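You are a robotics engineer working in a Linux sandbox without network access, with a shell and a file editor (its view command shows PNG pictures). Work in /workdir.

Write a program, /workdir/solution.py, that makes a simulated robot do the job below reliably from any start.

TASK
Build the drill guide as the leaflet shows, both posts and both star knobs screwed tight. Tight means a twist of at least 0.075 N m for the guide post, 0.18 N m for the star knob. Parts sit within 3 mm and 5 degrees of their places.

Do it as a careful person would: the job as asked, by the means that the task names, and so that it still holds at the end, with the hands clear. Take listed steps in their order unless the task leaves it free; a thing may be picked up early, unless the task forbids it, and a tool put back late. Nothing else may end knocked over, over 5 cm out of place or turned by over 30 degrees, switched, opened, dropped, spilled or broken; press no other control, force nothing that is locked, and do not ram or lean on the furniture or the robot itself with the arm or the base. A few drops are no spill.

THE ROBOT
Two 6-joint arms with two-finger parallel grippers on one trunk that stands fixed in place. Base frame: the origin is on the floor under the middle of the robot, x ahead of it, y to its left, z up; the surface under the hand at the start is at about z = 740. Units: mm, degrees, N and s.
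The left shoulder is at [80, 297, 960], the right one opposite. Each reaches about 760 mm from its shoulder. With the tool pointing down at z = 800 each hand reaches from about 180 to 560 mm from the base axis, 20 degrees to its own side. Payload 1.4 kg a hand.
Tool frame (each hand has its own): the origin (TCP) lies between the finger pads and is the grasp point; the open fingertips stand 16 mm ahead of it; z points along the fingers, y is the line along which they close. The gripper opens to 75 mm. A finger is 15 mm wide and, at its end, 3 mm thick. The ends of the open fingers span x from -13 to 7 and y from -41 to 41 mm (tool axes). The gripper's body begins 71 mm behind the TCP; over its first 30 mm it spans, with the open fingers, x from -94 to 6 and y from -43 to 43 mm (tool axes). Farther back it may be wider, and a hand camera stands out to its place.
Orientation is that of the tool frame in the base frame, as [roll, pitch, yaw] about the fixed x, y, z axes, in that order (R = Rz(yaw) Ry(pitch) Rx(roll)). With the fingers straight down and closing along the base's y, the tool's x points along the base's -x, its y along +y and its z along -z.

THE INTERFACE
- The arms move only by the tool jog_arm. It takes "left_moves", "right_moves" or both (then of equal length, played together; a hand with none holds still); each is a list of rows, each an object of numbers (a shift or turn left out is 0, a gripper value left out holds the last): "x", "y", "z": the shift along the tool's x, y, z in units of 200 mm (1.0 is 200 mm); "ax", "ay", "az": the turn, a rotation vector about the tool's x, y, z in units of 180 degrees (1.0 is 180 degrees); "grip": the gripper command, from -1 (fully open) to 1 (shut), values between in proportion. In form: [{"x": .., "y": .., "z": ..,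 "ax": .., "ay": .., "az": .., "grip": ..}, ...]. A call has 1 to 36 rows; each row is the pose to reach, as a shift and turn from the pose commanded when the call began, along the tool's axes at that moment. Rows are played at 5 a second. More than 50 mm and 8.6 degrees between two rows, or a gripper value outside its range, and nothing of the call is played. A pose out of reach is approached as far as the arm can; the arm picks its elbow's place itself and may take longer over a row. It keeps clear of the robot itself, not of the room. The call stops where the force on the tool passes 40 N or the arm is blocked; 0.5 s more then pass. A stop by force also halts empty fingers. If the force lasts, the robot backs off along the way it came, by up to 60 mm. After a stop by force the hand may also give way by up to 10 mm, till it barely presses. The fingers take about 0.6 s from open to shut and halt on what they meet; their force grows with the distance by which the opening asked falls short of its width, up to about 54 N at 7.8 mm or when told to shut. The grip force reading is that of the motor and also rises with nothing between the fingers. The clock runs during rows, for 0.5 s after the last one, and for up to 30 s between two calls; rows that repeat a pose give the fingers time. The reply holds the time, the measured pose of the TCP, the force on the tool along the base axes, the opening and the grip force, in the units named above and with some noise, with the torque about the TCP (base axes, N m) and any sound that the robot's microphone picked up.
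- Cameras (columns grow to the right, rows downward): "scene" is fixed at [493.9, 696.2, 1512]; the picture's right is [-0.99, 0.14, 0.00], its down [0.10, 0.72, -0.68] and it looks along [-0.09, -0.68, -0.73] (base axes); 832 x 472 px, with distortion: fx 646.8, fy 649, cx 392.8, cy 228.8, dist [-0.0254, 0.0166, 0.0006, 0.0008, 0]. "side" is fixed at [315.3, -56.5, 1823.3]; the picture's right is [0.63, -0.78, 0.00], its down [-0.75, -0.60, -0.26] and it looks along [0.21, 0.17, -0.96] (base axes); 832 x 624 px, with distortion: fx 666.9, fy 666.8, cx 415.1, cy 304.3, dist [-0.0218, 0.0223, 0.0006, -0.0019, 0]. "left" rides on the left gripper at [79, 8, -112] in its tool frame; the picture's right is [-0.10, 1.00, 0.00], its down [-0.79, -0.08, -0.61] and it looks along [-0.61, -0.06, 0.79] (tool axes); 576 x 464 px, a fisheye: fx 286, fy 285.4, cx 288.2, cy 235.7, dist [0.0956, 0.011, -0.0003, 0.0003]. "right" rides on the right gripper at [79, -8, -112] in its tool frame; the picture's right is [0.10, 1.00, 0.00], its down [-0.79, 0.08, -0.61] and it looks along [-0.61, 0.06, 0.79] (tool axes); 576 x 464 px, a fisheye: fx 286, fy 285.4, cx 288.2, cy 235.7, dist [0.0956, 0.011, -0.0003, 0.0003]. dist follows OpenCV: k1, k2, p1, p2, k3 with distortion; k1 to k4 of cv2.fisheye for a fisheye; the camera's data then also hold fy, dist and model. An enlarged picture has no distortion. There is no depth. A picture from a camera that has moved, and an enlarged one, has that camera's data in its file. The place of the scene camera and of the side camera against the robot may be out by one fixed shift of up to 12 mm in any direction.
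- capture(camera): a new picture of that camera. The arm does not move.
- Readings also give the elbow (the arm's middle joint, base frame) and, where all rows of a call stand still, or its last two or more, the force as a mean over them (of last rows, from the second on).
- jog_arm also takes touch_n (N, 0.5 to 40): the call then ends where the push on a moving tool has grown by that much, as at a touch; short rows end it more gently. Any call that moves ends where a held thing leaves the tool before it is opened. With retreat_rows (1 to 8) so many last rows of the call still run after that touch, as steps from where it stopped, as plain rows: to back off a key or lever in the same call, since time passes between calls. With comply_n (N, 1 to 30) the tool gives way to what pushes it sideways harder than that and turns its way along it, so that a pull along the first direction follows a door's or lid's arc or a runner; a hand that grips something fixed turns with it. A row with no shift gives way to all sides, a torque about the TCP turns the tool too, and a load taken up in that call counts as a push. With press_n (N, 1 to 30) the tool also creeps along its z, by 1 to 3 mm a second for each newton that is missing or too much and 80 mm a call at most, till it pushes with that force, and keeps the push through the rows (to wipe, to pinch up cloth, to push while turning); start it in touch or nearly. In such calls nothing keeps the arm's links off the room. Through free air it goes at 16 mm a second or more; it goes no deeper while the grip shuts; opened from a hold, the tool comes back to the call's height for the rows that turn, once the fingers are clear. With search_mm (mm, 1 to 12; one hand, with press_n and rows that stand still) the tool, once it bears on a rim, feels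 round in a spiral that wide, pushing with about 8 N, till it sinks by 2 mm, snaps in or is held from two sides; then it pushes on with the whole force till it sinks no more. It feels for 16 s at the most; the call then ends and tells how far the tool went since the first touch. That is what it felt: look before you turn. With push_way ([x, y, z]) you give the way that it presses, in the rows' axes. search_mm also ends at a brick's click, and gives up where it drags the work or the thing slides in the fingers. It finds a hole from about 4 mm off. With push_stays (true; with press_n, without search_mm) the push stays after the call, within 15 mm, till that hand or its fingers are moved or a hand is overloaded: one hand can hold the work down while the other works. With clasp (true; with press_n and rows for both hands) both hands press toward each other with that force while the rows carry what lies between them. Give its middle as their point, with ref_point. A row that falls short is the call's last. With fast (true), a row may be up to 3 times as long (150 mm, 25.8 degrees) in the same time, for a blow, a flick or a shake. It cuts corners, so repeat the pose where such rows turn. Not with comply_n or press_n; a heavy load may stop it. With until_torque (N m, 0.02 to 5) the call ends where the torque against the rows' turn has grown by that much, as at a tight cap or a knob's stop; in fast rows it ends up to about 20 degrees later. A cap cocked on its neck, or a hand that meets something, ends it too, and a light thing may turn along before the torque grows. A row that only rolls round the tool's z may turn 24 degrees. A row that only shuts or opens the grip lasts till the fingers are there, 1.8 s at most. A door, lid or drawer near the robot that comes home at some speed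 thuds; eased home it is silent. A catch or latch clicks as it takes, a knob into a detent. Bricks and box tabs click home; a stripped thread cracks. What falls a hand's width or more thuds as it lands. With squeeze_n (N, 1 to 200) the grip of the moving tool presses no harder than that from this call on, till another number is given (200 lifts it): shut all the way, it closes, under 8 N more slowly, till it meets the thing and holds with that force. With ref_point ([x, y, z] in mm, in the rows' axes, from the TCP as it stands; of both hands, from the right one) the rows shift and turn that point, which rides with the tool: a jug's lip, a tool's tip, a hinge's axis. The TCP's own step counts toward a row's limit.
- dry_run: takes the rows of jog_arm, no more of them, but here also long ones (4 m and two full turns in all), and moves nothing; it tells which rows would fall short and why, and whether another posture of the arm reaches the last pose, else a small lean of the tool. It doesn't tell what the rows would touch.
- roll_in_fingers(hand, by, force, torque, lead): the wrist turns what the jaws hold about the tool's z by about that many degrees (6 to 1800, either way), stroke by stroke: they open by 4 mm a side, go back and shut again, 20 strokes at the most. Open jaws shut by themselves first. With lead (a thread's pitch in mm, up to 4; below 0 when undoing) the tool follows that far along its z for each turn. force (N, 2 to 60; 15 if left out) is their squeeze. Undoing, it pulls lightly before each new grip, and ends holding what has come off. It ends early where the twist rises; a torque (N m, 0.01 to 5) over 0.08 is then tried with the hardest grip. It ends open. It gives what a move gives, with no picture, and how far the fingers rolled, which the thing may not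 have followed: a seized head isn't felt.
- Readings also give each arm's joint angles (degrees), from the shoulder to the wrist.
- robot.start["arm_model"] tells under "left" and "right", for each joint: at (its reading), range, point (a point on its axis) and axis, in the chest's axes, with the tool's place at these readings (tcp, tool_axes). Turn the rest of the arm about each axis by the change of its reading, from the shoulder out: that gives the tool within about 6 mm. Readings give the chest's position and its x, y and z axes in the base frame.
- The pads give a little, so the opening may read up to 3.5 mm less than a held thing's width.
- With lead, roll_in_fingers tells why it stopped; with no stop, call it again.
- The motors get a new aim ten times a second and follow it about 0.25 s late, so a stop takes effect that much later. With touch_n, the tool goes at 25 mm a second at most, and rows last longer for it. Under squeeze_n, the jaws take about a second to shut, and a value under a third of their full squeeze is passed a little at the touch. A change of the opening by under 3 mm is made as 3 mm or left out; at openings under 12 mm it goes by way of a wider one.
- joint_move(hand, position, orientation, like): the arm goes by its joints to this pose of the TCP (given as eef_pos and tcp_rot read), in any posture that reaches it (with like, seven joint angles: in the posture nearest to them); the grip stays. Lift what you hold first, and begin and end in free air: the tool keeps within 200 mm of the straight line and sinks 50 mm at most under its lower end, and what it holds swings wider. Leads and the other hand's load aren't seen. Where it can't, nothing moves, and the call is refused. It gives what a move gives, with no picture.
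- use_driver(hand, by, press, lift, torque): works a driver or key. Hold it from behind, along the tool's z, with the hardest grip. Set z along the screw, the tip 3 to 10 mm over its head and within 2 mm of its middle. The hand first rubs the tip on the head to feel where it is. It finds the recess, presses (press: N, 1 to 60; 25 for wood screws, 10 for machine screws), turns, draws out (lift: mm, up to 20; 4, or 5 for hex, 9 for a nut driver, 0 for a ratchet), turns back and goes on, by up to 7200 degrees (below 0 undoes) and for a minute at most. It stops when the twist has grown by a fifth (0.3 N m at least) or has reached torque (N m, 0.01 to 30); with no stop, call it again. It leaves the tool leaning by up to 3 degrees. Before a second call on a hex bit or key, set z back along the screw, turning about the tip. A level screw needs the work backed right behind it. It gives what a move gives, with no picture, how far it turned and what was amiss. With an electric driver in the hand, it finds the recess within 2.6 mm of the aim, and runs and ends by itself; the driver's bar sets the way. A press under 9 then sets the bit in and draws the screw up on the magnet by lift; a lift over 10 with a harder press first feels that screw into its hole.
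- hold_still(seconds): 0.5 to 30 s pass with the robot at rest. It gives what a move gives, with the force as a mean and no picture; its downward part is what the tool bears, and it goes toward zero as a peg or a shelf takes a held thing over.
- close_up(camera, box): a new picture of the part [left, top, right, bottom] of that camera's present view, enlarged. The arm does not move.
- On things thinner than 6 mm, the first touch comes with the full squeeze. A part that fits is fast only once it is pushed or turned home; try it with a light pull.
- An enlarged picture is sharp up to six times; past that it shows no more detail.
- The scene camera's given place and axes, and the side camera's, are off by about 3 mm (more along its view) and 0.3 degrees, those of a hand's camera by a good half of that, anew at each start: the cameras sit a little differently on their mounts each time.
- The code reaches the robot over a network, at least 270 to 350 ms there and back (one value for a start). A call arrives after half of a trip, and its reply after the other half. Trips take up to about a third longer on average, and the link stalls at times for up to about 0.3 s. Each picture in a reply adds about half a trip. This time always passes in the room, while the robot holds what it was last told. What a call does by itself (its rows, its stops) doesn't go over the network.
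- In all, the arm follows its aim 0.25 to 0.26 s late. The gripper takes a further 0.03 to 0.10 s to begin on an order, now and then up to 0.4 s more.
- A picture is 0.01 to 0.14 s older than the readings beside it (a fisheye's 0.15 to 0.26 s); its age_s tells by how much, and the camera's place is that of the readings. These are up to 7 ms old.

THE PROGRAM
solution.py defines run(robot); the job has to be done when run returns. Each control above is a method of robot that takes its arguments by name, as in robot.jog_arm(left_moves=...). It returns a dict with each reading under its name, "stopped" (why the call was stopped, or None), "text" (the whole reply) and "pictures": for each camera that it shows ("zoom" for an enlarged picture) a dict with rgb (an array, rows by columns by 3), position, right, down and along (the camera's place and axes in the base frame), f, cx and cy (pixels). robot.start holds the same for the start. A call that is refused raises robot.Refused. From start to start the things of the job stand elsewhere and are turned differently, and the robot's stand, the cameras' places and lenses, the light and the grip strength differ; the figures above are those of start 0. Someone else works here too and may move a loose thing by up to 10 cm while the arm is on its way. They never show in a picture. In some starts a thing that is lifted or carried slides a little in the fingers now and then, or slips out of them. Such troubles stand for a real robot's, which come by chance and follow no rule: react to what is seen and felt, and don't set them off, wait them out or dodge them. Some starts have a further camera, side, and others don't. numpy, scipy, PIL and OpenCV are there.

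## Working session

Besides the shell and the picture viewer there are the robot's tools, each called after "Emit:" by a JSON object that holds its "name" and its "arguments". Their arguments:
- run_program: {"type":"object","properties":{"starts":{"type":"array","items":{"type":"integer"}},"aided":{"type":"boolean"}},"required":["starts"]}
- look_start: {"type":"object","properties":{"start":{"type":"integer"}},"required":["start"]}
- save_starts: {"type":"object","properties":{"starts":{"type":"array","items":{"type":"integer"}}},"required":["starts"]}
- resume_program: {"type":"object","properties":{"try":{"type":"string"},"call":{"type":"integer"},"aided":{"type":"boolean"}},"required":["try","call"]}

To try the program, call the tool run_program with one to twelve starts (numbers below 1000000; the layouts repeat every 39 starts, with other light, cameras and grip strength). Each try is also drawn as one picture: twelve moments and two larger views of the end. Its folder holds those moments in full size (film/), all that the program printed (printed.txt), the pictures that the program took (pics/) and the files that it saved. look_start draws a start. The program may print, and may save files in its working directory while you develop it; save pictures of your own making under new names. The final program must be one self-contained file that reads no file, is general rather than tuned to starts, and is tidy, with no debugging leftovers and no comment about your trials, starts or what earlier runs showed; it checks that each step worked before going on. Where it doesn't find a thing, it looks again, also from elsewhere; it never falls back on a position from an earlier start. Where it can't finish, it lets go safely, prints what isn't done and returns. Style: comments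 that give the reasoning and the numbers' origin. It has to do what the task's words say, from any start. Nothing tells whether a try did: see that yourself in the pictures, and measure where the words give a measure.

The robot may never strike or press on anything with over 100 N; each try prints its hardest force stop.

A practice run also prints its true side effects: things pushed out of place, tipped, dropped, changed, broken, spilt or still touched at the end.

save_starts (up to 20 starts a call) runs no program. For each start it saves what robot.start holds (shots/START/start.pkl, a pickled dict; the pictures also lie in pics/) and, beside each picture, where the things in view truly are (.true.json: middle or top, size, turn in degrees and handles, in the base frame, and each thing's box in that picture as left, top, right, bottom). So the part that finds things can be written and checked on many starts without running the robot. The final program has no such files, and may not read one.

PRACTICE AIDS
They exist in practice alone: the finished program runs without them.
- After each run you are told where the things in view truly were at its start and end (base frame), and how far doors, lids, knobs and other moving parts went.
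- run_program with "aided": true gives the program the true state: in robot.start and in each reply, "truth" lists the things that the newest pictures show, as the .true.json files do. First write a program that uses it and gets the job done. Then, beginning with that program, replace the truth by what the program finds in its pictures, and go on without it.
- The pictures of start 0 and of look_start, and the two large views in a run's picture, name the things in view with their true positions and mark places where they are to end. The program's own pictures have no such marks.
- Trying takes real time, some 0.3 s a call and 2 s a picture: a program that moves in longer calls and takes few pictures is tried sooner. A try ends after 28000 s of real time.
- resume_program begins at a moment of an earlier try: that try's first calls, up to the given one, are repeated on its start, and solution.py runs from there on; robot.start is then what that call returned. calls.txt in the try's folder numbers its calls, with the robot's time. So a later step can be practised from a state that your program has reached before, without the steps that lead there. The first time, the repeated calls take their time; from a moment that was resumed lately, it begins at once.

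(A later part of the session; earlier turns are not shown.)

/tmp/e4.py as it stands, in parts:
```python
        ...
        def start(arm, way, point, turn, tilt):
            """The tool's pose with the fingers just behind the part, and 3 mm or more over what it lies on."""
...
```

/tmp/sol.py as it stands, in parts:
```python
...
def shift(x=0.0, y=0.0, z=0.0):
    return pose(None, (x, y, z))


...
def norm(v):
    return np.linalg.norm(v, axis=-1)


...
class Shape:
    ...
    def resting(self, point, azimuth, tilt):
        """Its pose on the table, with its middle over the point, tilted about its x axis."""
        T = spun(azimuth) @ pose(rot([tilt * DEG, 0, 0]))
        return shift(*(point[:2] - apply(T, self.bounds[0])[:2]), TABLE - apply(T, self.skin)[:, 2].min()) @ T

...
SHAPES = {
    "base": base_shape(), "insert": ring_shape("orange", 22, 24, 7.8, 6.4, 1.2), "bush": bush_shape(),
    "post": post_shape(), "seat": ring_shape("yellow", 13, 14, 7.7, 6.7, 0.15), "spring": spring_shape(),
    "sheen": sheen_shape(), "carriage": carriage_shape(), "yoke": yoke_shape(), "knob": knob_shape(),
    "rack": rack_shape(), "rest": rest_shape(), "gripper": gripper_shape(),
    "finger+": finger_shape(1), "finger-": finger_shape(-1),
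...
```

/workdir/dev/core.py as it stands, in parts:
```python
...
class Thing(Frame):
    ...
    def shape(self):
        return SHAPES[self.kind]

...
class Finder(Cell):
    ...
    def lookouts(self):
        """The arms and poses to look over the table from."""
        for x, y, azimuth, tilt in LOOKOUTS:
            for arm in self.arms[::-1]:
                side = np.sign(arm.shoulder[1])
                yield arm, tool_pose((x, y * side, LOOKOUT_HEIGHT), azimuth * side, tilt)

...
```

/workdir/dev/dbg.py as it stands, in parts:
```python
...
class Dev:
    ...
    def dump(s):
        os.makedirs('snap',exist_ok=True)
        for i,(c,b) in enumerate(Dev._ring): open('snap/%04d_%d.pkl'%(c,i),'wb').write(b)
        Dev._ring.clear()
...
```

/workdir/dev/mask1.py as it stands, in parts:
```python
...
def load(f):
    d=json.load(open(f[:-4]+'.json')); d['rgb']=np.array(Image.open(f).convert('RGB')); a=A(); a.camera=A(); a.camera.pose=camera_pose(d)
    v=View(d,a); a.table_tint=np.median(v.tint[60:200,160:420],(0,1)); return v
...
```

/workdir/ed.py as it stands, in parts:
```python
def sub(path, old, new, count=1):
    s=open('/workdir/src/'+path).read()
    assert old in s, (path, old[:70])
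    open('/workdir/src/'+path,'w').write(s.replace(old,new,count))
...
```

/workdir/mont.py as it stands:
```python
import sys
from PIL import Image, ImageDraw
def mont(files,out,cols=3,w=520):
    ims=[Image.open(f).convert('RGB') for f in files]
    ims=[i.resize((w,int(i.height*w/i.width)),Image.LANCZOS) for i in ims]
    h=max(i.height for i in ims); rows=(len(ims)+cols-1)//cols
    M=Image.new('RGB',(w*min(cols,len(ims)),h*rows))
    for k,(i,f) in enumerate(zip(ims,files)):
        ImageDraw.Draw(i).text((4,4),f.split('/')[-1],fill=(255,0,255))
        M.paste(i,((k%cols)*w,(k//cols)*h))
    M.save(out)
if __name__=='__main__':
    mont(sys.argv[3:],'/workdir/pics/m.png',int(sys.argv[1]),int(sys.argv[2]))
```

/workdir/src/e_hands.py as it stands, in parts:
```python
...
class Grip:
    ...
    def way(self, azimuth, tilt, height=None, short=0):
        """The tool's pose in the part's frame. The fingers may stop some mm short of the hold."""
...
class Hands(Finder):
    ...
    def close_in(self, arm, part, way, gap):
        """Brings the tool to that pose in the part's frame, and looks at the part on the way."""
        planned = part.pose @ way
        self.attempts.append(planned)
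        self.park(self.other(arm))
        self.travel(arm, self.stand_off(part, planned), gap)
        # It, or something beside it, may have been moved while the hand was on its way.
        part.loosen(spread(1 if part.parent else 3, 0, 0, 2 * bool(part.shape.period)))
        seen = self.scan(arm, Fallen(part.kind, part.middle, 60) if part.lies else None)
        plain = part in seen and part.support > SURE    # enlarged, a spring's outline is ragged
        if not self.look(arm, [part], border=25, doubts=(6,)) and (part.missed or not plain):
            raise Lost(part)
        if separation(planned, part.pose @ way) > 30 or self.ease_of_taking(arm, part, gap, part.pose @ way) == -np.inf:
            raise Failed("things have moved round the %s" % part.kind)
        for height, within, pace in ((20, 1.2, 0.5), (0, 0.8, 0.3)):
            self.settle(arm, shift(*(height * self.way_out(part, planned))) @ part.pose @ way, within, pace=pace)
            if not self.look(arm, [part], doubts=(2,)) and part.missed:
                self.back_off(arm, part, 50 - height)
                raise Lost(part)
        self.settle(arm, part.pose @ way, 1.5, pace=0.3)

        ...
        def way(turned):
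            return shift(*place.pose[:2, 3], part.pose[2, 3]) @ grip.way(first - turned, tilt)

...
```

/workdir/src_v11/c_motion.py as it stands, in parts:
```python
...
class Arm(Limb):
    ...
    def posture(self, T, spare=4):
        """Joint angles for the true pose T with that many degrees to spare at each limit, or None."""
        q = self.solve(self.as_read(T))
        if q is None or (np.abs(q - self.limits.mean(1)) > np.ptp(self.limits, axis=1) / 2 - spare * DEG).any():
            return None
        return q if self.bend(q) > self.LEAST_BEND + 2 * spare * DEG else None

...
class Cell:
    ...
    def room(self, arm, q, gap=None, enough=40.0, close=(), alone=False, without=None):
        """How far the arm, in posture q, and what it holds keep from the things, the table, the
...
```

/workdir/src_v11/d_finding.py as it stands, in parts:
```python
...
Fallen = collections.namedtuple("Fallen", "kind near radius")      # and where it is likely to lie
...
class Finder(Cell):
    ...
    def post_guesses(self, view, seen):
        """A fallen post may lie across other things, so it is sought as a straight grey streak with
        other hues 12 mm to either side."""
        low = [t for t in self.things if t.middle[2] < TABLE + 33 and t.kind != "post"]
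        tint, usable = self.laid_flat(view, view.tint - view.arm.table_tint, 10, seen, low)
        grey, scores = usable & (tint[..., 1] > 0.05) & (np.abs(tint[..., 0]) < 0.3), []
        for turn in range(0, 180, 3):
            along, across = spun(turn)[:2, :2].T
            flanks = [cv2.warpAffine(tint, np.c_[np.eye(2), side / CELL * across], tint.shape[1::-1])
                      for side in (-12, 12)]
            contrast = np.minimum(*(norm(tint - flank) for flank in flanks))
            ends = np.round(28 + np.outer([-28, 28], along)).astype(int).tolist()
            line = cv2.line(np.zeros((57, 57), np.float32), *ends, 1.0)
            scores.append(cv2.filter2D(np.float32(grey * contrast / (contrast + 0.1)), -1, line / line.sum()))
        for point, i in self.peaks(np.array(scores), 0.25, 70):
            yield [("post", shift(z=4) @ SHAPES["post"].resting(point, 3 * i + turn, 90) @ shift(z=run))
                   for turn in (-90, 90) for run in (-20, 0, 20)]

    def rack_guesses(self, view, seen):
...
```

```bash
cd /workdir; cat > /tmp/e2.py <<'EOF'
from ed import *
sub('d_finding.py','''        """A fallen post may lie across other things, so it is sought as a straight grey streak with
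        other hues 12 mm to either side."""
''','''        """A fallen post may lie across other things, so it is sought as a straight grey streak with
        other hues 12 mm to either side. The leaflet's rim is no such streak: paper is grey too."""
        def is_grey(tint, least):
            return (tint[..., 1] > least) & (np.abs(tint[..., 0]) < 0.3)

''')
sub('d_finding.py','''        grey, scores = usable & (tint[..., 1] > 0.05) & (np.abs(tint[..., 0]) < 0.3), []
''','''        grey, scores = usable & is_grey(tint, 0.05), []
''')
sub('d_finding.py','''np.minimum(*(norm(tint - flank) for flank in flanks))''','''np.minimum(*(norm(tint - flank) * ~is_grey(flank, 0.1) for flank in flanks))''')
sub('d_finding.py','''            yield [("post", shift(z=4) @ SHAPES["post"].resting(point, 3 * i + turn, 90) @ shift(z=run))
                   for turn in (-90, 90) for run in (-20, 0, 20)]
''','''            yield [("post", shift(z=4) @ SHAPES["post"].resting(point, 3 * i + turn, tilt) @ shift(z=run))
                   for turn in (-90, 90) for run in (-20, 0, 20) for tilt in (90, 79, 101)]     # or one end up
''')
sub('e_hands.py','''        # It, or something beside it, may have been moved while the hand was on its way.
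''','''        # It, or something beside it, may have been moved while the hand was on its way. A lying post is
        # often seen end-on from here, and is not sought afresh in such a view.
''')
sub('e_hands.py','''Fallen(part.kind, part.middle, 60) if part.lies else None)''','''Fallen(part.kind, part.middle, 60) if part.lies and part.kind != "post" else None)''')
EOF
PYTHONPATH=. python3 /tmp/e2.py; ./build.sh; python3 final.py /tmp/sol.py
python3 - <<'EOF'
import json
json.dump({str(n):dict(steps=[2,3],drop=[2,3],screw=[],tries=8,rows=(5,12)) for n in range(130,140)},open('/workdir/dev/plans.json','w'))
EOF
```

```text
2653 lines; longest 120 over120: 0
```

Emit:
{"name": "run_program", "arguments": {"starts": [130,131,132,133,134,135,136,137,138,139], "aided": true}}

```text
start 130: the program ran to its end; ended at 1173 s after 587 calls; force stops 0; side effects: none; picture: runs/044_start130/film.png
truly, at the start (base frame, mm): drill guide base middle [408.0, -42.0, 753.0], turned -83.0 degrees; centre insert middle [440.0, 120.0, 752.0], turned -77.0 degrees; drill bush middle [591.0, 106.0, 770.0], turned -109.0 degrees; spring seat middle [374.0, 80.0, 747.0], turned -81.0 degrees; return spring middle [512.0, 80.0, 767.0], turned -78.0 degrees; spring seat middle [482.0, 308.0, 747.0], turned -81.0 degrees; return spring middle [395.0, 236.0, 767.0], turned -55.0 degrees; chuck carriage middle [577.0, -185.0, 806.0], turned -102.0 degrees; top yoke middle [429.0, -236.0, 748.0], turned -70.0 degrees; guide post middle [632.0, 224.0, 836.0], turned -19.0 degrees; star knob middle [550.0, -391.0, 750.0], turned 29.0 degrees; guide post middle [611.0, 163.0, 836.0], turned -19.0 degrees; star knob middle [416.0, -401.0, 750.0], turned -14.0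 degrees; carriage rest middle [577.0, -185.0, 776.0], turned -102.0 degrees
truly, at the end (base frame, mm): drill guide base middle [339.0, -41.0, 753.0], turned -105.0 degrees; centre insert middle [440.0, 120.0, 752.0], turned -77.0 degrees; drill bush middle [591.0, 106.0, 770.0], turned -109.0 degrees; spring seat middle [374.0, 80.0, 747.0], turned -81.0 degrees; return spring middle [512.0, 80.0, 767.0], turned -78.0 degrees; spring seat middle [482.0, 308.0, 747.0], turned -81.0 degrees; return spring middle [395.0, 236.0, 767.0], turned -55.0 degrees; chuck carriage middle [577.0, -185.0, 806.0], turned -102.0 degrees; top yoke middle [429.0, -236.0, 748.0], turned -70.0 degrees; guide post middle [323.0, -99.0, 847.0], turned -65.0 degrees; star knob middle [550.0, -391.0, 750.0], turned 29.0 degrees; guide post middle [304.0, -262.0, 746.0], turned 42.0 degrees; star knob middle [416.0, -401.0, 750.0], turned -14.0 degrees; carriage rest middle [577.0, -185.0, 776.0], turned -102.0 degrees
Trying again: the post is not in its place
Trying again: the post is no longer where it was
Trying again: the post is no longer where it was
Trying again: the post is nowhere to be seen
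Trying again: the post is no longer where it was
Trying again: the post is nowhere to be seen
Trying again: the post is no longer where it was
Trying again: the post can't be brought to its place from where it seems to be
Trying again: things have moved round the post
Trying again: things have moved round the post

start 131: the program ran to its end; ended at 428 s after 243 calls; force stops 0; side effects: none; picture: runs/044_start131/film.png
truly, at the start (base frame, mm): drill guide base middle [463.0, -41.0, 753.0], turned -61.0 degrees; centre insert middle [498.0, 106.0, 752.0], turned -78.0 degrees; drill bush middle [593.0, 135.0, 770.0], turned -115.0 degrees; spring seat middle [393.0, 125.0, 747.0], turned -103.0 degrees; return spring middle [345.0, 203.0, 767.0], turned -66.0 degrees; spring seat middle [430.0, 195.0, 747.0], turned -94.0 degrees; return spring middle [433.0, 259.0, 767.0], turned -63.0 degrees; chuck carriage middle [642.0, -207.0, 806.0], turned -63.0 degrees; top yoke middle [408.0, -255.0, 748.0], turned -93.0 degrees; guide post middle [646.0, 248.0, 836.0], turned -25.0 degrees; star knob middle [541.0, -257.0, 750.0], turned -35.0 degrees; guide post middle [618.0, 189.0, 836.0], turned -25.0 degrees; star knob middle [628.0, -326.0, 750.0], turned -19.0 degrees
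truly, at the end (base frame, mm): drill guide base middle [363.0, -20.0, 753.0], turned -90.0 degrees; centre insert middle [498.0, 106.0, 752.0], turned -78.0 degrees; drill bush middle [593.0, 135.0, 770.0], turned -115.0 degrees; spring seat middle [393.0, 125.0, 747.0], turned -103.0 degrees; return spring middle [345.0, 204.0, 767.0], turned -67.0 degrees; spring seat middle [430.0, 195.0, 747.0], turned -94.0 degrees; return spring middle [433.0, 259.0, 767.0], turned -63.0 degrees; chuck carriage middle [642.0, -207.0, 806.0], turned -63.0 degrees; top yoke middle [408.0, -255.0, 748.0], turned -93.0 degrees; guide post middle [363.0, -80.0, 847.0], turned 70.0 degrees; star knob middle [541.0, -257.0, 750.0], turned -35.0 degrees; guide post middle [363.0, 40.0, 847.0], turned 73.0 degrees; star knob middle [628.0, -326.0, 750.0], turned -19.0 degrees; post rack middle [618.0, 189.0, 757.0], turned -115.0 degrees
Trying again: the post was dropped
Trying again: the post had to be pushed to a freer place
Trying again: the post is not in its place
Trying again: the post slipped out of the fingers

start 132: the program ran to its end; ended at 1113 s after 592 calls; force stops 0; side effects: none; picture: runs/044_start132/film.png
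truly, at the start (base frame, mm): drill guide base middle [413.0, -14.0, 753.0], turned -62.0 degrees; centre insert middle [470.0, 136.0, 752.0], turned -92.0 degrees; drill bush middle [591.0, 130.0, 770.0], turned -86.0 degrees; spring seat middle [435.0, 232.0, 747.0], turned -100.0 degrees; return spring middle [318.0, 186.0, 767.0], turned -79.0 degrees; spring seat middle [504.0, 259.0, 747.0], turned -91.0 degrees; return spring middle [302.0, 268.0, 767.0], turned -119.0 degrees; chuck carriage middle [608.0, -161.0, 806.0], turned -76.0 degrees; top yoke middle [430.0, -225.0, 748.0], turned -105.0 degrees; guide post middle [582.0, 254.0, 836.0], turned 4.0 degrees; star knob middle [402.0, -364.0, 750.0], turned 37.0 degrees; guide post middle [586.0, 190.0, 836.0], turned 4.0 degrees; star knob middle [514.0, -409.0, 750.0], turned 36.0 degrees; post rack middle [587.0, 190.0, 757.0], turned -86.0 degrees
truly, at the end (base frame, mm): drill guide base middle [359.0, 1.0, 753.0], turned -88.0 degrees; centre insert middle [470.0, 136.0, 752.0], turned -92.0 degrees; drill bush middle [590.0, 130.0, 770.0], turned -86.0 degrees; spring seat middle [435.0, 232.0, 747.0], turned -100.0 degrees; return spring middle [318.0, 186.0, 767.0], turned -79.0 degrees; spring seat middle [504.0, 259.0, 747.0], turned -91.0 degrees; return spring middle [302.0, 268.0, 767.0], turned -119.0 degrees; chuck carriage middle [608.0, -161.0, 806.0], turned -76.0 degrees; top yoke middle [430.0, -225.0, 748.0], turned -105.0 degrees; guide post middle [360.0, -59.0, 847.0], turned -47.0 degrees; star knob middle [402.0, -364.0, 750.0], turned 37.0 degrees; guide post middle [360.0, 39.0, 756.0], turned -67.0 degrees; star knob middle [514.0, -409.0, 750.0], turned 36.0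 degrees; post rack middle [586.0, 189.0, 757.0], turned -86.0 degrees
Trying again: the post is not in its place
Trying again: the post is not in its place
Trying again: the post is nowhere to be seen
Trying again: the post is no longer where it was
Trying again: the post is no longer where it was
Trying again: the post is no longer where it was
Trying again: the post is nowhere to be seen
Trying again: the post is nowhere to be seen

start 133: the program ran to its end; ended at 325 s after 185 calls; force stops 0; side effects: none; picture: runs/044_start133/film.png
truly, at the start (base frame, mm): drill guide base middle [437.0, 32.0, 753.0], turned -74.0 degrees; centre insert middle [350.0, 188.0, 752.0], turned -105.0 degrees; drill bush middle [584.0, 129.0, 770.0], turned -108.0 degrees; spring seat middle [461.0, 262.0, 747.0], turned -95.0 degrees; return spring middle [453.0, 201.0, 767.0], turned -111.0 degrees; spring seat middle [419.0, 355.0, 747.0], turned -64.0 degrees; return spring middle [404.0, 187.0, 767.0], turned -117.0 degrees; chuck carriage middle [607.0, -180.0, 806.0], turned -113.0 degrees; top yoke middle [438.0, -186.0, 748.0], turned -106.0 degrees; guide post middle [623.0, 247.0, 836.0], turned -18.0 degrees; star knob middle [385.0, -317.0, 750.0], turned -31.0 degrees; guide post middle [602.0, 186.0, 836.0], turned -18.0 degrees; star knob middle [452.0, -349.0, 750.0], turned -21.0 degrees; post rack middle [602.0, 186.0, 757.0], turned -108.0 degrees; carriage rest middle [607.0, -180.0, 776.0], turned -113.0 degrees
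truly, at the end (base frame, mm): drill guide base middle [364.0, 0.0, 753.0], turned -91.0 degrees; centre insert middle [350.0, 188.0, 752.0], turned -105.0 degrees; drill bush middle [584.0, 129.0, 770.0], turned -108.0 degrees; spring seat middle [461.0, 262.0, 747.0], turned -95.0 degrees; return spring middle [453.0, 201.0, 767.0], turned -111.0 degrees; spring seat middle [419.0, 355.0, 747.0], turned -64.0 degrees; return spring middle [404.0, 187.0, 767.0], turned -117.0 degrees; chuck carriage middle [607.0, -180.0, 806.0], turned -113.0 degrees; top yoke middle [439.0, -187.0, 748.0], turned -108.0 degrees; guide post middle [363.0, -60.0, 847.0], turned -73.0 degrees; star knob middle [385.0, -317.0, 750.0], turned -31.0 degrees; guide post middle [366.0, 60.0, 847.0], turned 96.0 degrees; star knob middle [452.0, -349.0, 750.0], turned -21.0 degrees; post rack middle [602.0, 186.0, 757.0], turned -108.0 degrees; carriage rest middle [607.0, -180.0, 776.0], turned -113.0 degrees
Trying again: the post was dropped
Trying again: the post is not in its place

start 134: the program ran to its end; ended at 451 s after 248 calls; force stops 0; side effects: none; picture: runs/044_start134/film.png
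truly, at the start (base frame, mm): drill guide base middle [413.0, -12.0, 753.0], turned -99.0 degrees; centre insert middle [556.0, 14.0, 752.0], turned -74.0 degrees; drill bush middle [667.0, 129.0, 770.0], turned -83.0 degrees; spring seat middle [449.0, 220.0, 747.0], turned -106.0 degrees; return spring middle [544.0, 133.0, 767.0], turned -74.0 degrees; spring seat middle [556.0, 183.0, 747.0], turned -57.0 degrees; return spring middle [317.0, 238.0, 767.0], turned -107.0 degrees; chuck carriage middle [559.0, -245.0, 806.0], turned -90.0 degrees; top yoke middle [433.0, -201.0, 748.0], turned -71.0 degrees; guide post middle [652.0, 253.0, 836.0], turned 7.0 degrees; star knob middle [313.0, -355.0, 750.0], turned 3.0 degrees; guide post middle [660.0, 189.0, 836.0], turned 7.0 degrees; star knob middle [444.0, -400.0, 750.0], turned 18.0 degrees; carriage rest middle [559.0, -245.0, 776.0], turned -90.0 degrees
truly, at the end (base frame, mm): drill guide base middle [363.0, 3.0, 753.0], turned -90.0 degrees; centre insert middle [556.0, 14.0, 752.0], turned -74.0 degrees; drill bush middle [666.0, 129.0, 770.0], turned -83.0 degrees; spring seat middle [449.0, 220.0, 747.0], turned -106.0 degrees; return spring middle [544.0, 133.0, 767.0], turned -74.0 degrees; spring seat middle [556.0, 183.0, 747.0], turned -57.0 degrees; return spring middle [317.0, 238.0, 767.0], turned -107.0 degrees; chuck carriage middle [559.0, -245.0, 806.0], turned -90.0 degrees; top yoke middle [436.0, -209.0, 748.0], turned -72.0 degrees; guide post middle [364.0, -57.0, 847.0], turned 107.0 degrees; star knob middle [313.0, -355.0, 750.0], turned 3.0 degrees; guide post middle [363.0, 63.0, 847.0], turned 164.0 degrees; star knob middle [444.0, -400.0, 750.0], turned 18.0 degrees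; carriage rest middle [559.0, -245.0, 776.0], turned -90.0 degrees
Trying again: the post is not in its place
Trying again: the post is not in its place
Trying again: the post is no longer where it was

start 135: the program ran to its end; ended at 422 s after 230 calls; force stops 0; side effects: none; picture: runs/044_start135/film.png
truly, at the start (base frame, mm): drill guide base middle [437.0, -29.0, 753.0], turned -72.0 degrees; centre insert middle [388.0, 121.0, 752.0], turned -80.0 degrees; drill bush middle [619.0, 59.0, 770.0], turned -73.0 degrees; spring seat middle [501.0, 173.0, 747.0], turned -91.0 degrees; return spring middle [398.0, 214.0, 767.0], turned -96.0 degrees; spring seat middle [518.0, 285.0, 747.0], turned -75.0 degrees; return spring middle [439.0, 211.0, 767.0], turned -61.0 degrees; chuck carriage middle [577.0, -248.0, 806.0], turned -110.0 degrees; top yoke middle [420.0, -258.0, 748.0], turned -97.0 degrees; guide post middle [583.0, 178.0, 836.0], turned 17.0 degrees; star knob middle [342.0, -371.0, 750.0], turned -1.0 degrees; guide post middle [602.0, 116.0, 836.0], turned 17.0 degrees; star knob middle [397.0, -408.0, 750.0], turned -16.0 degrees; carriage rest middle [577.0, -248.0, 776.0], turned -110.0 degrees; post rack middle [602.0, 116.0, 757.0], turned -73.0 degrees
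truly, at the end (base frame, mm): drill guide base middle [360.0, -19.0, 753.0], turned -92.0 degrees; centre insert middle [388.0, 121.0, 752.0], turned -80.0 degrees; drill bush middle [619.0, 59.0, 770.0], turned -73.0 degrees; spring seat middle [501.0, 173.0, 747.0], turned -91.0 degrees; return spring middle [398.0, 214.0, 767.0], turned -96.0 degrees; spring seat middle [518.0, 285.0, 747.0], turned -75.0 degrees; return spring middle [439.0, 211.0, 767.0], turned -61.0 degrees; chuck carriage middle [577.0, -248.0, 806.0], turned -110.0 degrees; top yoke middle [421.0, -259.0, 748.0], turned -98.0 degrees; guide post middle [359.0, -79.0, 847.0], turned 59.0 degrees; star knob middle [342.0, -371.0, 750.0], turned -1.0 degrees; guide post middle [362.0, 41.0, 847.0], turned 91.0 degrees; star knob middle [397.0, -408.0, 750.0], turned -16.0 degrees; carriage rest middle [577.0, -248.0, 776.0], turned -110.0 degrees
Trying again: the post is not in its place
Trying again: the post is not in its place

start 136: the program ran to its end; ended at 346 s after 196 calls; force stops 0; side effects: none; picture: runs/044_start136/film.png
truly, at the start (base frame, mm): drill guide base middle [487.0, -37.0, 753.0], turned -60.0 degrees; centre insert middle [378.0, 129.0, 752.0], turned -92.0 degrees; drill bush middle [578.0, 136.0, 770.0], turned -92.0 degrees; spring seat middle [360.0, 69.0, 747.0], turned -104.0 degrees; return spring middle [497.0, 117.0, 767.0], turned -80.0 degrees; spring seat middle [495.0, 288.0, 747.0], turned -80.0 degrees; return spring middle [413.0, 222.0, 767.0], turned -126.0 degrees; chuck carriage middle [650.0, -201.0, 806.0], turned -94.0 degrees; top yoke middle [521.0, -255.0, 748.0], turned -46.0 degrees; guide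 post middle [583.0, 261.0, 836.0], turned -2.0 degrees; star knob middle [350.0, -252.0, 750.0], turned -30.0 degrees; guide post middle [581.0, 196.0, 836.0], turned -2.0 degrees; star knob middle [410.0, -358.0, 750.0], turned -1.0 degrees
truly, at the end (base frame, mm): drill guide base middle [359.0, -64.0, 753.0], turned -86.0 degrees; centre insert middle [378.0, 129.0, 752.0], turned -92.0 degrees; drill bush middle [578.0, 136.0, 770.0], turned -92.0 degrees; spring seat middle [360.0, 69.0, 747.0], turned -104.0 degrees; return spring middle [497.0, 117.0, 767.0], turned -80.0 degrees; spring seat middle [495.0, 288.0, 747.0], turned -80.0 degrees; return spring middle [413.0, 222.0, 767.0], turned -126.0 degrees; chuck carriage middle [650.0, -201.0, 806.0], turned -94.0 degrees; top yoke middle [521.0, -255.0, 748.0], turned -46.0 degrees; guide post middle [363.0, -124.0, 847.0], turned 11.0 degrees; star knob middle [350.0, -252.0, 750.0], turned -30.0 degrees; guide post middle [355.0, -4.0, 847.0], turned 150.0 degrees; star knob middle [410.0, -358.0, 750.0], turned -1.0 degrees; post rack middle [581.0, 196.0, 757.0], turned -92.0 degrees
Trying again: the post is not in its place
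Trying again: the post was dropped

start 137: the program ran to its end; ended at 873 s after 497 calls; force stops 0; side effects: none; picture: runs/044_start137/film.png
truly, at the start (base frame, mm): drill guide base middle [435.0, -35.0, 753.0], turned -116.0 degrees; centre insert middle [433.0, 145.0, 752.0], turned -74.0 degrees; drill bush middle [642.0, 174.0, 770.0], turned -63.0 degrees; spring seat middle [501.0, 211.0, 747.0], turned -83.0 degrees; return spring middle [408.0, 221.0, 767.0], turned -114.0 degrees; spring seat middle [491.0, 302.0, 747.0], turned -92.0 degrees; return spring middle [439.0, 263.0, 767.0], turned -84.0 degrees; chuck carriage middle [665.0, -181.0, 806.0], turned -85.0 degrees; top yoke middle [365.0, -252.0, 748.0], turned -59.0 degrees; guide post middle [585.0, 285.0, 836.0], turned 27.0 degrees; star knob middle [503.0, -271.0, 750.0], turned -1.0 degrees; guide post middle [615.0, 227.0, 836.0], turned 27.0 degrees; star knob middle [540.0, -341.0, 750.0], turned -6.0 degrees
truly, at the end (base frame, mm): drill guide base middle [360.0, 0.0, 753.0], turned -90.0 degrees; centre insert middle [433.0, 145.0, 752.0], turned -74.0 degrees; drill bush middle [642.0, 174.0, 770.0], turned -62.0 degrees; spring seat middle [501.0, 211.0, 747.0], turned -83.0 degrees; return spring middle [408.0, 221.0, 767.0], turned -114.0 degrees; spring seat middle [491.0, 302.0, 747.0], turned -92.0 degrees; return spring middle [439.0, 263.0, 767.0], turned -84.0 degrees; chuck carriage middle [665.0, -181.0, 806.0], turned -85.0 degrees; top yoke middle [365.0, -252.0, 748.0], turned -59.0 degrees; guide post middle [360.0, -60.0, 847.0], turned 51.0 degrees; star knob middle [503.0, -271.0, 750.0], turned -1.0 degrees; guide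 post middle [255.0, 190.0, 746.0], turned -66.0 degrees; star knob middle [540.0, -341.0, 750.0], turned -6.0 degrees; post rack middle [615.0, 227.0, 757.0], turned -63.0 degrees
Trying again: the post is not in its place
Trying again: the post is not in its place
Trying again: the post is nowhere to be seen
Trying again: the post is nowhere to be seen
Trying again: the post is nowhere to be seen
Trying again: the post is nowhere to be seen
Trying again: the post is nowhere to be seen
Trying again: the post is nowhere to be seen

start 138: the program ran to its end; ended at 320 s after 194 calls; force stops 0; side effects: none; picture: runs/044_start138/film.png
truly, at the start (base frame, mm): drill guide base middle [410.0, 61.0, 753.0], turned -101.0 degrees; centre insert middle [496.0, 247.0, 752.0], turned -84.0 degrees; drill bush middle [608.0, 260.0, 770.0], turned -79.0 degrees; spring seat middle [508.0, 305.0, 747.0], turned -74.0 degrees; return spring middle [379.0, 343.0, 767.0], turned -74.0 degrees; spring seat middle [443.0, 256.0, 747.0], turned -93.0 degrees; return spring middle [393.0, 243.0, 767.0], turned -100.0 degrees; chuck carriage middle [583.0, -122.0, 806.0], turned -120.0 degrees; top yoke middle [391.0, -155.0, 748.0], turned -113.0 degrees; guide post middle [584.0, 382.0, 836.0], turned 11.0 degrees; star knob middle [451.0, -312.0, 750.0], turned -18.0 degrees; guide post middle [596.0, 319.0, 836.0], turned 11.0 degrees; star knob middle [503.0, -280.0, 750.0], turned -1.0 degrees; post rack middle [596.0, 319.0, 757.0], turned -79.0 degrees; carriage rest middle [583.0, -122.0, 776.0], turned -120.0 degrees
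truly, at the end (base frame, mm): drill guide base middle [340.0, 21.0, 753.0], turned -91.0 degrees; centre insert middle [496.0, 247.0, 752.0], turned -84.0 degrees; drill bush middle [607.0, 260.0, 770.0], turned -79.0 degrees; spring seat middle [508.0, 305.0, 747.0], turned -74.0 degrees; return spring middle [379.0, 343.0, 767.0], turned -74.0 degrees; spring seat middle [443.0, 256.0, 747.0], turned -93.0 degrees; return spring middle [393.0, 242.0, 767.0], turned -99.0 degrees; chuck carriage middle [583.0, -122.0, 806.0], turned -120.0 degrees; top yoke middle [393.0, -156.0, 748.0], turned -116.0 degrees; guide post middle [339.0, -39.0, 847.0], turned 106.0 degrees; star knob middle [451.0, -312.0, 750.0], turned -18.0 degrees; guide post middle [341.0, 80.0, 847.0], turned 31.0 degrees; star knob middle [503.0, -280.0, 750.0], turned -1.0 degrees; post rack middle [596.0, 318.0, 757.0], turned -79.0 degrees
Trying again: the post was dropped
Trying again: the post is not in its place

start 139: the program ran to its end; ended at 473 s after 265 calls; force stops 0; side effects: none; picture: runs/044_start139/film.png
truly, at the start (base frame, mm): drill guide base middle [424.0, -39.0, 753.0], turned -72.0 degrees; centre insert middle [399.0, 145.0, 752.0], turned -71.0 degrees; drill bush middle [592.0, 42.0, 770.0], turned -123.0 degrees; spring seat middle [440.0, 223.0, 747.0], turned -57.0 degrees; return spring middle [346.0, 227.0, 767.0], turned -102.0 degrees; spring seat middle [460.0, 277.0, 747.0], turned -98.0 degrees; return spring middle [558.0, 278.0, 767.0], turned -56.0 degrees; chuck carriage middle [610.0, -255.0, 806.0], turned -125.0 degrees; top yoke middle [456.0, -254.0, 748.0], turned -90.0 degrees; guide post middle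 [660.0, 147.0, 836.0], turned -33.0 degrees; star knob middle [330.0, -249.0, 750.0], turned -35.0 degrees; guide post middle [624.0, 92.0, 836.0], turned -33.0 degrees; star knob middle [388.0, -316.0, 750.0], turned -8.0 degrees; post rack middle [624.0, 92.0, 757.0], turned -123.0 degrees; carriage rest middle [610.0, -255.0, 776.0], turned -125.0 degrees
truly, at the end (base frame, mm): drill guide base middle [361.0, 2.0, 753.0], turned -91.0 degrees; centre insert middle [399.0, 145.0, 752.0], turned -71.0 degrees; drill bush middle [591.0, 42.0, 770.0], turned -123.0 degrees; spring seat middle [440.0, 223.0, 747.0], turned -57.0 degrees; return spring middle [346.0, 227.0, 767.0], turned -102.0 degrees; spring seat middle [460.0, 277.0, 747.0], turned -98.0 degrees; return spring middle [558.0, 278.0, 767.0], turned -56.0 degrees; chuck carriage middle [610.0, -255.0, 806.0], turned -125.0 degrees; top yoke middle [456.0, -254.0, 748.0], turned -90.0 degrees; guide post middle [360.0, -58.0, 847.0], turned -61.0 degrees; star knob middle [330.0, -249.0, 750.0], turned -35.0 degrees; guide post middle [362.0, 62.0, 847.0], turned 143.0 degrees; star knob middle [388.0, -316.0, 750.0], turned -8.0 degrees; carriage rest middle [610.0, -255.0, 776.0], turned -125.0 degrees
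Trying again: the post is not in its place
Trying again: the post was dropped
```

```bash
cd /workdir; grep -v " fit " runs/044_start137/log.txt | grep -E "INJECT|FAILED|peak|believed|TRUTH|try post" | awk '/INJECT/{n++} n>=2' | awk '!/try post/ || $NF>0.42' | cut -c1-130 | head -40; echo; grep -v " fit " runs/044_start130/log.txt | grep -E "INJECT|FAILED|peak|believed|TRUTH|plan |relay|ends" | awk '/INJECT/{n++} n>=1' | cut -c1-130 | head -60
```

```text
114   184 INJECT drop post [362.72  63.69 879.29] 8 10
115   187    TRUTH moved post [255. 190. 746.] tilt 90 yaw -66.0
122   203 FAILED the post is not in its place
126   206   peak [356.  90. 740.] 1 0.34572747
127   206   peak [416. -15. 740.] 30 0.3197421
128   206   try post [416.   95.5] 90 0.45
128   206   try post [416.   75.5] 90 0.44
128   206   try post [416.   55.5] 90 0.43
128   206   try post [ 416.  -125.5] 90 0.43
128   206   try post [416.  -85.5] 90 0.44
128   206   peak [368. 240. 740.] 6 0.31605336
134   223   peak [431. 273. 740.] 21 0.36203396
135   223   peak [302.  18. 740.] 31 0.33875722
136   223   try post [307.68 -90.32] 101 0.43
136   223   peak [359.  87. 740.] 59 0.33522934
141   238   peak [437. 258. 740.] 27 0.33564767
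142   238   peak [446. 330. 740.] 27 0.32891116
143   238   peak [401. 195. 740.] 27 0.2587991
148   251   peak [ 743. -129.  740.] 30 0.3193397
149   251   try post [743.  -18.5] 90 0.44
149   251   peak [416. -30. 740.] 29 0.20616488
149   251   peak [ 413. -114.  740.] 29 0.19556105
154   263   peak [ 743. -126.  740.] 30 0.3411117
155   263   peak [ 698. -630.  740.] 0 0.2602108
156   263   peak [ 536. -327.  740.] 39 0.19036022
160   274   peak [416.  30. 740.] 31 0.27018145
161   274   try post [410.22 140.35] 90 0.47
161   274   try post [412.31 100.4 ] 90 0.46
161   274   try post [420.74 -60.38] 90 0.43
161   274   try post [419.69 -40.4 ] 90 0.44
161   274   peak [413. 114. 740.] 31 0.19592373
161   274   peak [314.  93. 740.] 0 0.18860063
165   283   peak [416.  18. 740.] 31 0.14469005
165   283   peak [ 758. -144.  740.] 12 0.1289706
165   283   peak [413. 102. 740.] 31 0.12564231
169   290   peak [416. -45. 740.] 30 0.2690207
170   290   try post [ 416.  -135.5] 90 0.48
170   290   peak [416.  27. 740.] 30 0.21068029
170   290   peak [ 413. -117.  740.] 29 0.19672397
174   297   peak [725. 105. 740.] 44 0.15327334

 52    74 INJECT drop post [325.86 -97.68 879.54] 10 12
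 53    77    TRUTH moved post [334. -92. 838.] tilt 16 yaw -69.0
 54    78    TRUTH moved post [259. -79. 777.] tilt 98 yaw -91.0
 55    78    TRUTH moved post [254. -80. 755.] tilt 91 yaw -90.0
 61    98 FAILED the post is not in its place
 65   105   peak [251. -78. 740.] 1 0.6698812
 66   105   peak [323. -72. 740.] 1 0.46188113
 67   105   peak [392. -60. 740.] 25 0.4471804
 71   116   peak [302. -75. 740.] 59 0.41670695
 72   116   peak [407. 279. 740.] 25 0.34927294
 73   116   peak [374.  39. 740.] 55 0.34156433
 77   127   peak [302. -84. 740.] 0 0.39663514
 78   127   peak [ 701. -153.  740.] 29 0.3256251
 79   127   peak [704. -69. 740.] 29 0.302237
 84   141    post believed [617.23 187.76 848.09] foot 763.1 lean 20.2 true [632. 224. 836.] [746. 927.] 0 -19.0
 84   141   peak [395.  33. 740.] 55 0.32786977
 84   141   peak [326.  51. 740.] 55 0.30243167
 84   141   peak [392. -60. 740.] 25 0.25845373
 90   161 plan post left -15.44 (240, 44, None, 0)
 95   171 FAILED the post is no longer where it was
 98   176   peak [704. -87. 740.] 29 0.32201797
 99   176   peak [ 701. -165.  740.] 29 0.30064812
100   176   peak [656. 594. 740.] 0 0.21482451
103   185   peak [281. -87. 740.] 59 0.5765559
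104   185   peak [392. -60. 740.] 25 0.40008575
105   185   peak [209. -84. 740.] 59 0.3583201
109   198   peak [ 704. -126.  740.] 29 0.37606487
110   198   peak [707. -45. 740.] 29 0.33038598
111   198   peak [395. 231. 740.] 29 0.32124454
116   212   peak [338. -87. 740.] 59 0.39640638
117   212   peak [266. -84. 740.] 59 0.3866582
118   212   peak [398. -36. 740.] 25 0.31141108
123   228    post believed [612.8  187.22 848.76] foot 763.1 lean 18.8 true [632. 224. 836.] [746. 927.] 0 -19.0
123   228   peak [395.  33. 740.] 55 0.33833537
123   228   peak [326.  51. 740.] 55 0.3131816
123   228   peak [398. 246. 740.] 25 0.26535952
129   247 plan post left -14.77 (220, 36, None, 0)
134   258 FAILED the post is no longer where it was
137   262   peak [ 704. -168.  740.] 30 0.32384872
138   262   peak [704. -96. 740.] 30 0.32384872
139   262   peak [680. 594. 740.] 0 0.22754294
142   271   peak [278. -87. 740.] 58 0.57934517
143   271   peak [392. -60. 740.] 25 0.42499328
144   271   peak [206. -81. 740.] 59 0.34173018
148   282   peak [338. -87. 740.] 59 0.39817753
149   282   peak [266. -84. 740.] 59 0.38832852
150   282   peak [ 704. -123.  740.] 29 0.28662828
155   297   peak [ 704. -126.  740.] 29 0.3815929
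156   297   peak [707. -54. 740.] 29 0.33433327
157   297   peak [398. 300. 740.] 29 0.28142947
161   308   peak [395.  33. 740.] 55 0.331733
162   308   peak [326.  51. 740.] 55 0.3071503
163   308   peak [389. 213. 740.] 25 0.26747647
168   323   peak [ 704. -132.  740.] 29 0.3540776
169   323   peak [707. -48. 740.] 29 0.2624016
170   323   peak [ 734. -207.  740.] 9 0.20351733
174   332   peak [527.  51. 740.] 41 0.22032784
174   332   peak [ 701. -204.  740.] 30 0.20145188
174   332   peak [ 701. -132.  740.] 30 0.20145188
177   338   peak [254. -84. 740.] 58 0.6435551
```

```bash
cd /workdir; d=runs/044_start137; fs=$(python3 - <<'EOF'
import glob,cv2,os
fs=[f for f in sorted(glob.glob('/workdir/runs/044_start137/ov/*')) if 123<=int(os.path.basename(f)[:4])<=176 and cv2.imread(f).shape[:2]==(464,576)]
seen={}
for f in fs: seen.setdefault(os.path.basename(f)[:4],f)
print(' '.join(list(seen.values())[:9]))
EOF
); d=runs/044_start130; python3 mont.py 4 420 $fs $(ls $d/ov/0064* | head -1) $(ls $d/ov/0066* | tail -1) $(ls $d/ov/0084* | tail -1)
```

```text
(no output)
```

View /workdir/pics/m.png

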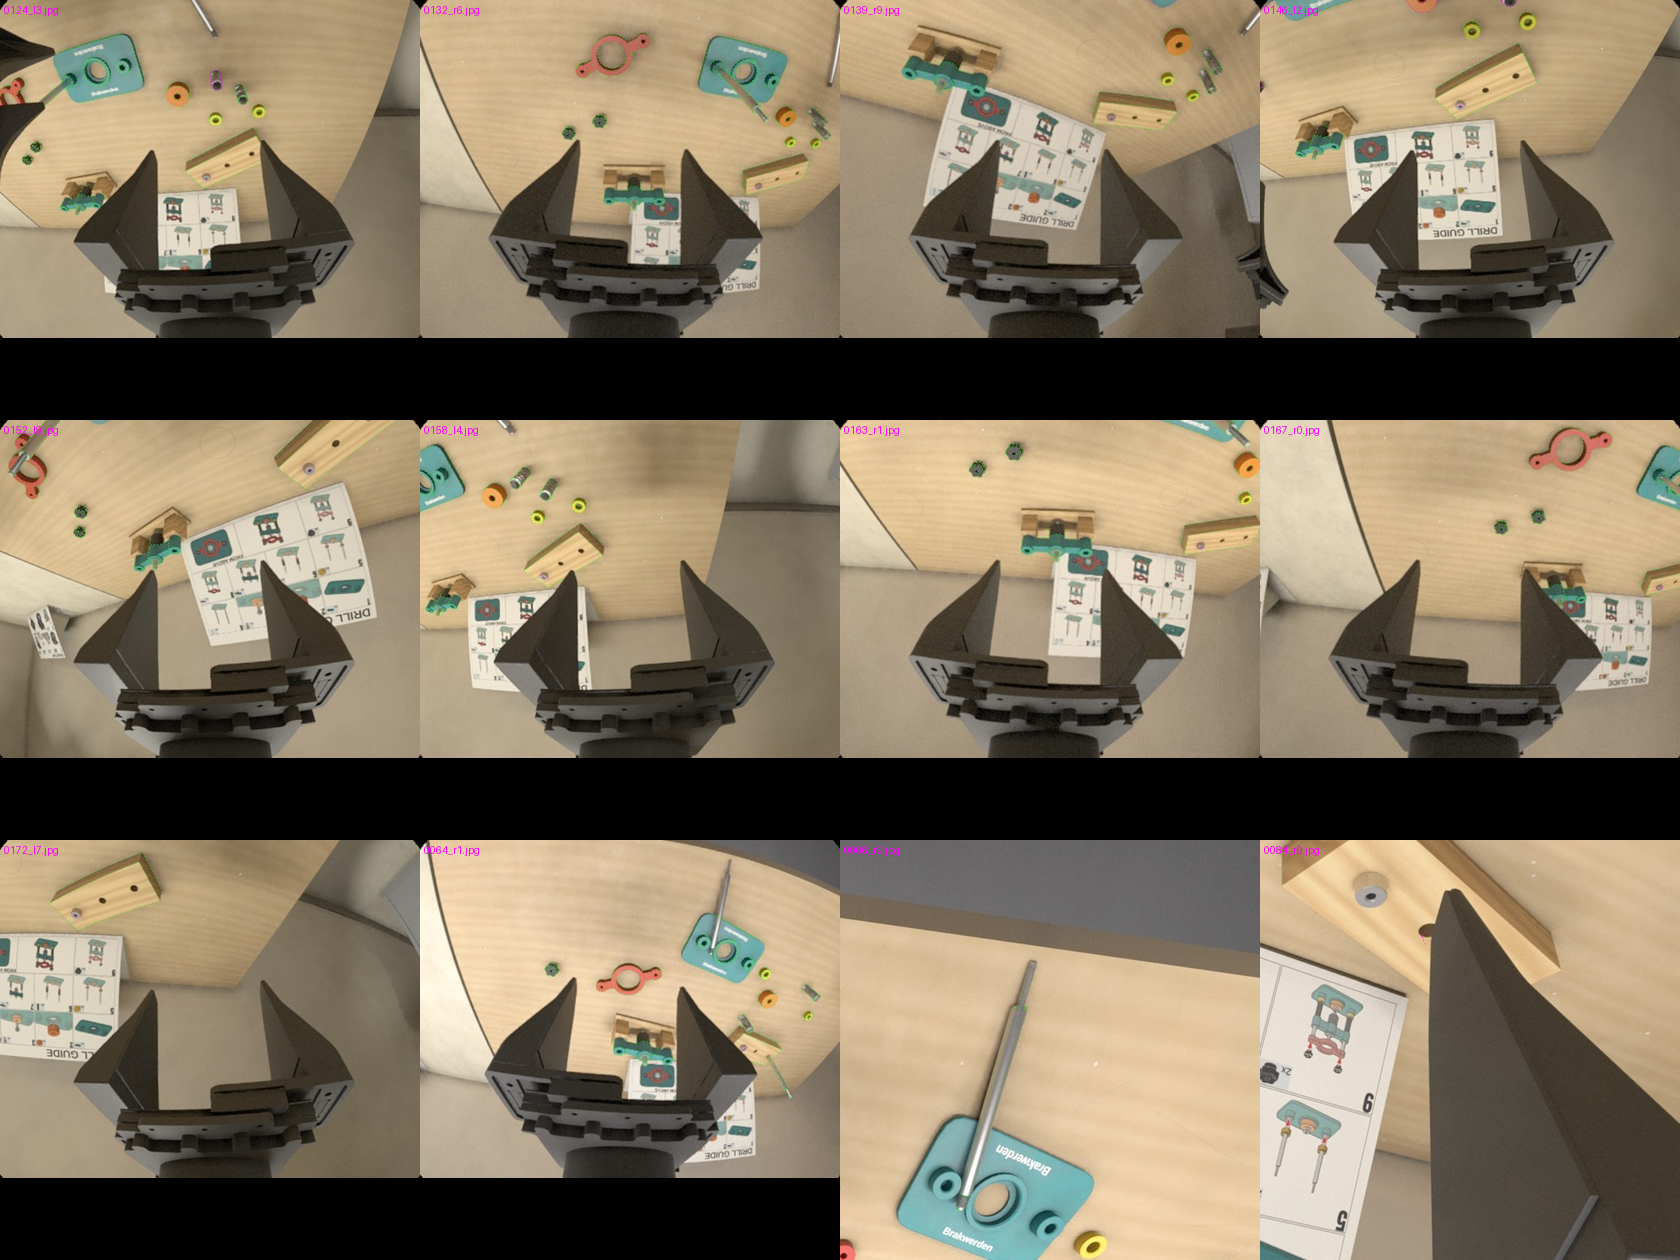

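```bash
cd /workdir; grep -E "^ *6[56] " runs/044_start130/log.txt | awk '/peak/{n++} n==1' | grep -E "try|plaus|fit" | cut -c1-90 | head -40; cat > dev/lk.py <<'EOF'
from lab import *
class R:
    Refused=Exception
for n in (0,5,13,15,20,25,30,35):
    r=R(); r.start=pickle.load(open(f'/workdir/shots/{n}/start.pkl','rb'))
    class J(Job):
        def note(s,*a): pass
    j=J(r); s=''
    for arm,T in j.lookouts():
        q=arm.posture(T,0); s+=' --' if q is None else ' %2.0f'%j.room(arm,q,alone=True)
    print(n,r.start['chest position'],s)
print(np.round(j.arms[0].limits/DEG))
EOF
cd dev; python3 lk.py; sed -n 1,108p ../src/c_motion.py
```

```text
 66   105   fit right post sup 0.51 n 112 sur 0.7 col 1.00 True
 66   105   try post [361.35 -72.22] 90 0.51
 66   105     plausible 0.73 True 0.17
 66   105   fit right post sup 0.25 n 126 sur 0.3 col 1.00 False
 66   105   try post [359.32 -72.32] 79 0.00
 66   105   fit right post sup 0.25 n 143 sur 0.2 col 1.00 False
 66   105   try post [359.32 -72.32] 101 0.00
 66   105   fit right post sup 0.51 n 110 sur 0.6 col 1.00 True
 66   105   try post [341.38 -73.26] 90 0.51
 66   105     plausible 0.75 True 0.16
 66   105   fit right post sup 0.24 n 89 sur 0.6 col 1.00 False
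 66   105   try post [339.72 -73.35] 79 0.00
 66   105   fit right post sup 0.36 n 150 sur 1.5 col 1.00 True
 66   105   try post [339.72 -73.35] 101 0.36
 66   105   fit right post sup 0.41 n 115 sur 0.7 col 1.00 True
 66   105   try post [321.4  -74.31] 90 0.41
 66   105   fit right post sup 0.37 n 105 sur 0.9 col 1.00 True
 66   105   try post [320.11 -74.38] 79 0.37
 66   105   fit right post sup 0.43 n 141 sur 1.6 col 1.00 True
 66   105   try post [320.11 -74.38] 101 0.43
 66   105   fit right post sup 0.35 n 148 sur 0.7 col 1.00 True
 66   105   try post [140.65 -83.78] 90 0.35
 66   105   fit right post sup 0.31 n 113 sur 0.7 col 1.00 True
 66   105   try post [142.68 -83.68] 79 0.31
 66   105   fit right post sup 0.39 n 104 sur 0.7 col 1.00 True
 66   105   try post [142.68 -83.68] 101 0.39
 66   105   fit right post sup 0.46 n 92 sur 1.1 col 1.00 True
 66   105   try post [160.62 -82.74] 90 0.46
 66   105   fit right post sup 0.29 n 144 sur 0.9 col 1.00 False
 66   105   try post [162.28 -82.65] 79 0.00
 66   105   fit right post sup 0.38 n 105 sur 0.8 col 1.00 True
 66   105   try post [162.28 -82.65] 101 0.38
 66   105   fit right post sup 0.36 n 150 sur 0.7 col 1.00 True
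 66   105   try post [180.6  -81.69] 90 0.36
 66   105   fit right post sup 0.27 n 146 sur 0.8 col 1.00 False
 66   105   try post [181.89 -81.62] 79 0.00
 66   105   fit right post sup 0.23 n 108 sur 0.3 col 1.00 False
 66   105   try post [181.89 -81.62] 101 0.00
0 [0.1, 0.1, 960.0]  40 40 40 40 40 40 40 40 40 40 40 40 40 40
5 [-0.1, 0.0, 960.0]  40 40 40 40 40 40 40 40 40 40 40 40 40 40
13 [-0.1, -0.1, 960.1]  40 40 40 40 40 40 40 40 40 40 40 40 40 40
15 [0.1, -0.1, 959.9]  40 40 40 40 40 40 40 40 40 40 40 40 40 40
20 [0.1, -0.1, 960.0]  40 40 40 40 40 40 40 40 40 40 40 40 40 40
25 [0.0, -0.1, 960.1]  40 40 40 40 40 40 40 40 40 40 40 40 40 40
30 [0.0, -0.1, 960.1]  40 40 40 40 40 40 40 40 40 40 40 40 40 40
35 [-0.1, -0.0, 960.0]  40 40 40 40 40 40 40 40 40 40 40 40 40 40
[[-148.  173.]
 [ -88.  118.]
 [   2.  175.]
 [ -88.   88.]
 [   2.  178.]
 [-118.  118.]]


# ---------------------------------------------------------------------------------------------
# Moving and looking
# ---------------------------------------------------------------------------------------------

class Failed(Exception):
    """A step that could not be done, or did not work."""


class Blocked(Failed):
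    """A hand has no way to a pose; it has not moved."""


class Lost(Failed):
    """A thing is not where it was."""

    def __init__(self, thing, how="is no longer where it was"):
        super().__init__("the %s %s" % (thing.kind, how))
        self.kind, self.near = thing.kind, thing.middle
        thing.proof = 0.0


class Slipped(Lost):
    """A part has left the fingers."""


class Arm(Limb):
    """An arm with its hand: what it can reach, the room it takes up, and what it holds."""

    def __init__(self, belief, side, start):
        super().__init__(belief, side, start)
        self.aim = self.read        # the reading that the present command is expected to give
        self.held = None
        self.grip = None                    # how it is held
        self.source = self.holder = None    # the pose that it was taken from, and what it stood in

    def as_read(self, T, exact=False):
        """What the readings show when the tool is truly at T. If exact, the motor also goes through
        its backlash; with nothing to correct it rests in the middle, where its jitter does no harm."""
        read = T
        for _ in range(4 if exact else 2):      # each round leaves about a tenth of the miss
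            effect = self.effects_at(read)
            read = T @ inv(step(effect @ self.errors))
        turn = self.swing_for(read) - self.swing - self.behind
        if exact and abs(turn) > 0.03 * DEG:
            read = read @ step(effect[:, 0] * np.sign(turn) * self.BACKLASH)
        return read

    def posture(self, T, spare=4):
        """Joint angles for the true pose T with that many degrees to spare at each limit, or None."""
        q = self.solve(self.as_read(T))
        if q is None or (np.abs(q - self.limits.mean(1)) > np.ptp(self.limits, axis=1) / 2 - spare * DEG).any():
            return None
        return q if self.bend(q) > self.LEAST_BEND + 2 * spare * DEG else None

    def pose_at(self, q):
        return self.forward(q)[0] @ step(self.effects(q) @ self.errors)

    def solids(self, q=None, gap=None):
        """The shapes of fingers, gripper, camera, wrist and forearm, each with its pose."""
        T, q = (self.pose, self.q) if q is None else (self.pose_at(q), q)
        gap = self.gap if gap is None else gap
        _, axes, points = self.forward(q)
        roll = q[5] * (self.axes[5] @ self.tool[:3, 2]) / DEG
        along = unit(points[3] - points[2])
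        return [(SHAPES["finger+"], T @ shift(y=gap / 2)), (SHAPES["finger-"], T @ shift(y=-gap / 2)),
                (SHAPES["gripper"], T), (SHAPES["camera"], T),
                (SHAPES["wrist"], T @ shift(x=-44) @ spun(-roll) @ shift(x=44)),
                (SHAPES["forearm"], pose(np.c_[axes[2], cross(along, axes[2]), along], points[2]))]


class Cell:
    """The robot, and the things that it knows of."""

    def __init__(self, robot):
        self.robot = robot
        self.belief = Belief()
        self.arms = [Arm(self.belief, side, robot.start) for side in ("left", "right")]
        self.fixtures = [(SHAPES["trunk"], chest_pose(robot.start))]
        self.fixtures += [(SHAPES["foot"], shift(*arm.shoulder)) for arm in self.arms]
        self.things = []
        self.random = np.random.default_rng(0)

    def other(self, arm):
        return self.arms[arm is self.arms[0]]

    def call(self, name, **arguments):
        try:
            reply = getattr(self.robot, name)(**arguments)
        except self.robot.Refused as refusal:
            raise Failed("%s was refused: %s" % (name, refusal)) from refusal
        if "left_eef_pos" in reply:
            for arm in self.arms:
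                arm.take(reply)
        return reply

    def of_kind(self, kind):
        return [thing for thing in self.things if thing.kind == kind]

    def family(self, thing):
        """The thing, what it stands in, and all else that stands in that."""
        return [t for t in self.things if t.root is thing.root]

    def forget(self, thing):
        self.things = [t for t in self.things if t is not thing]
        self.belief.forget(thing)
```

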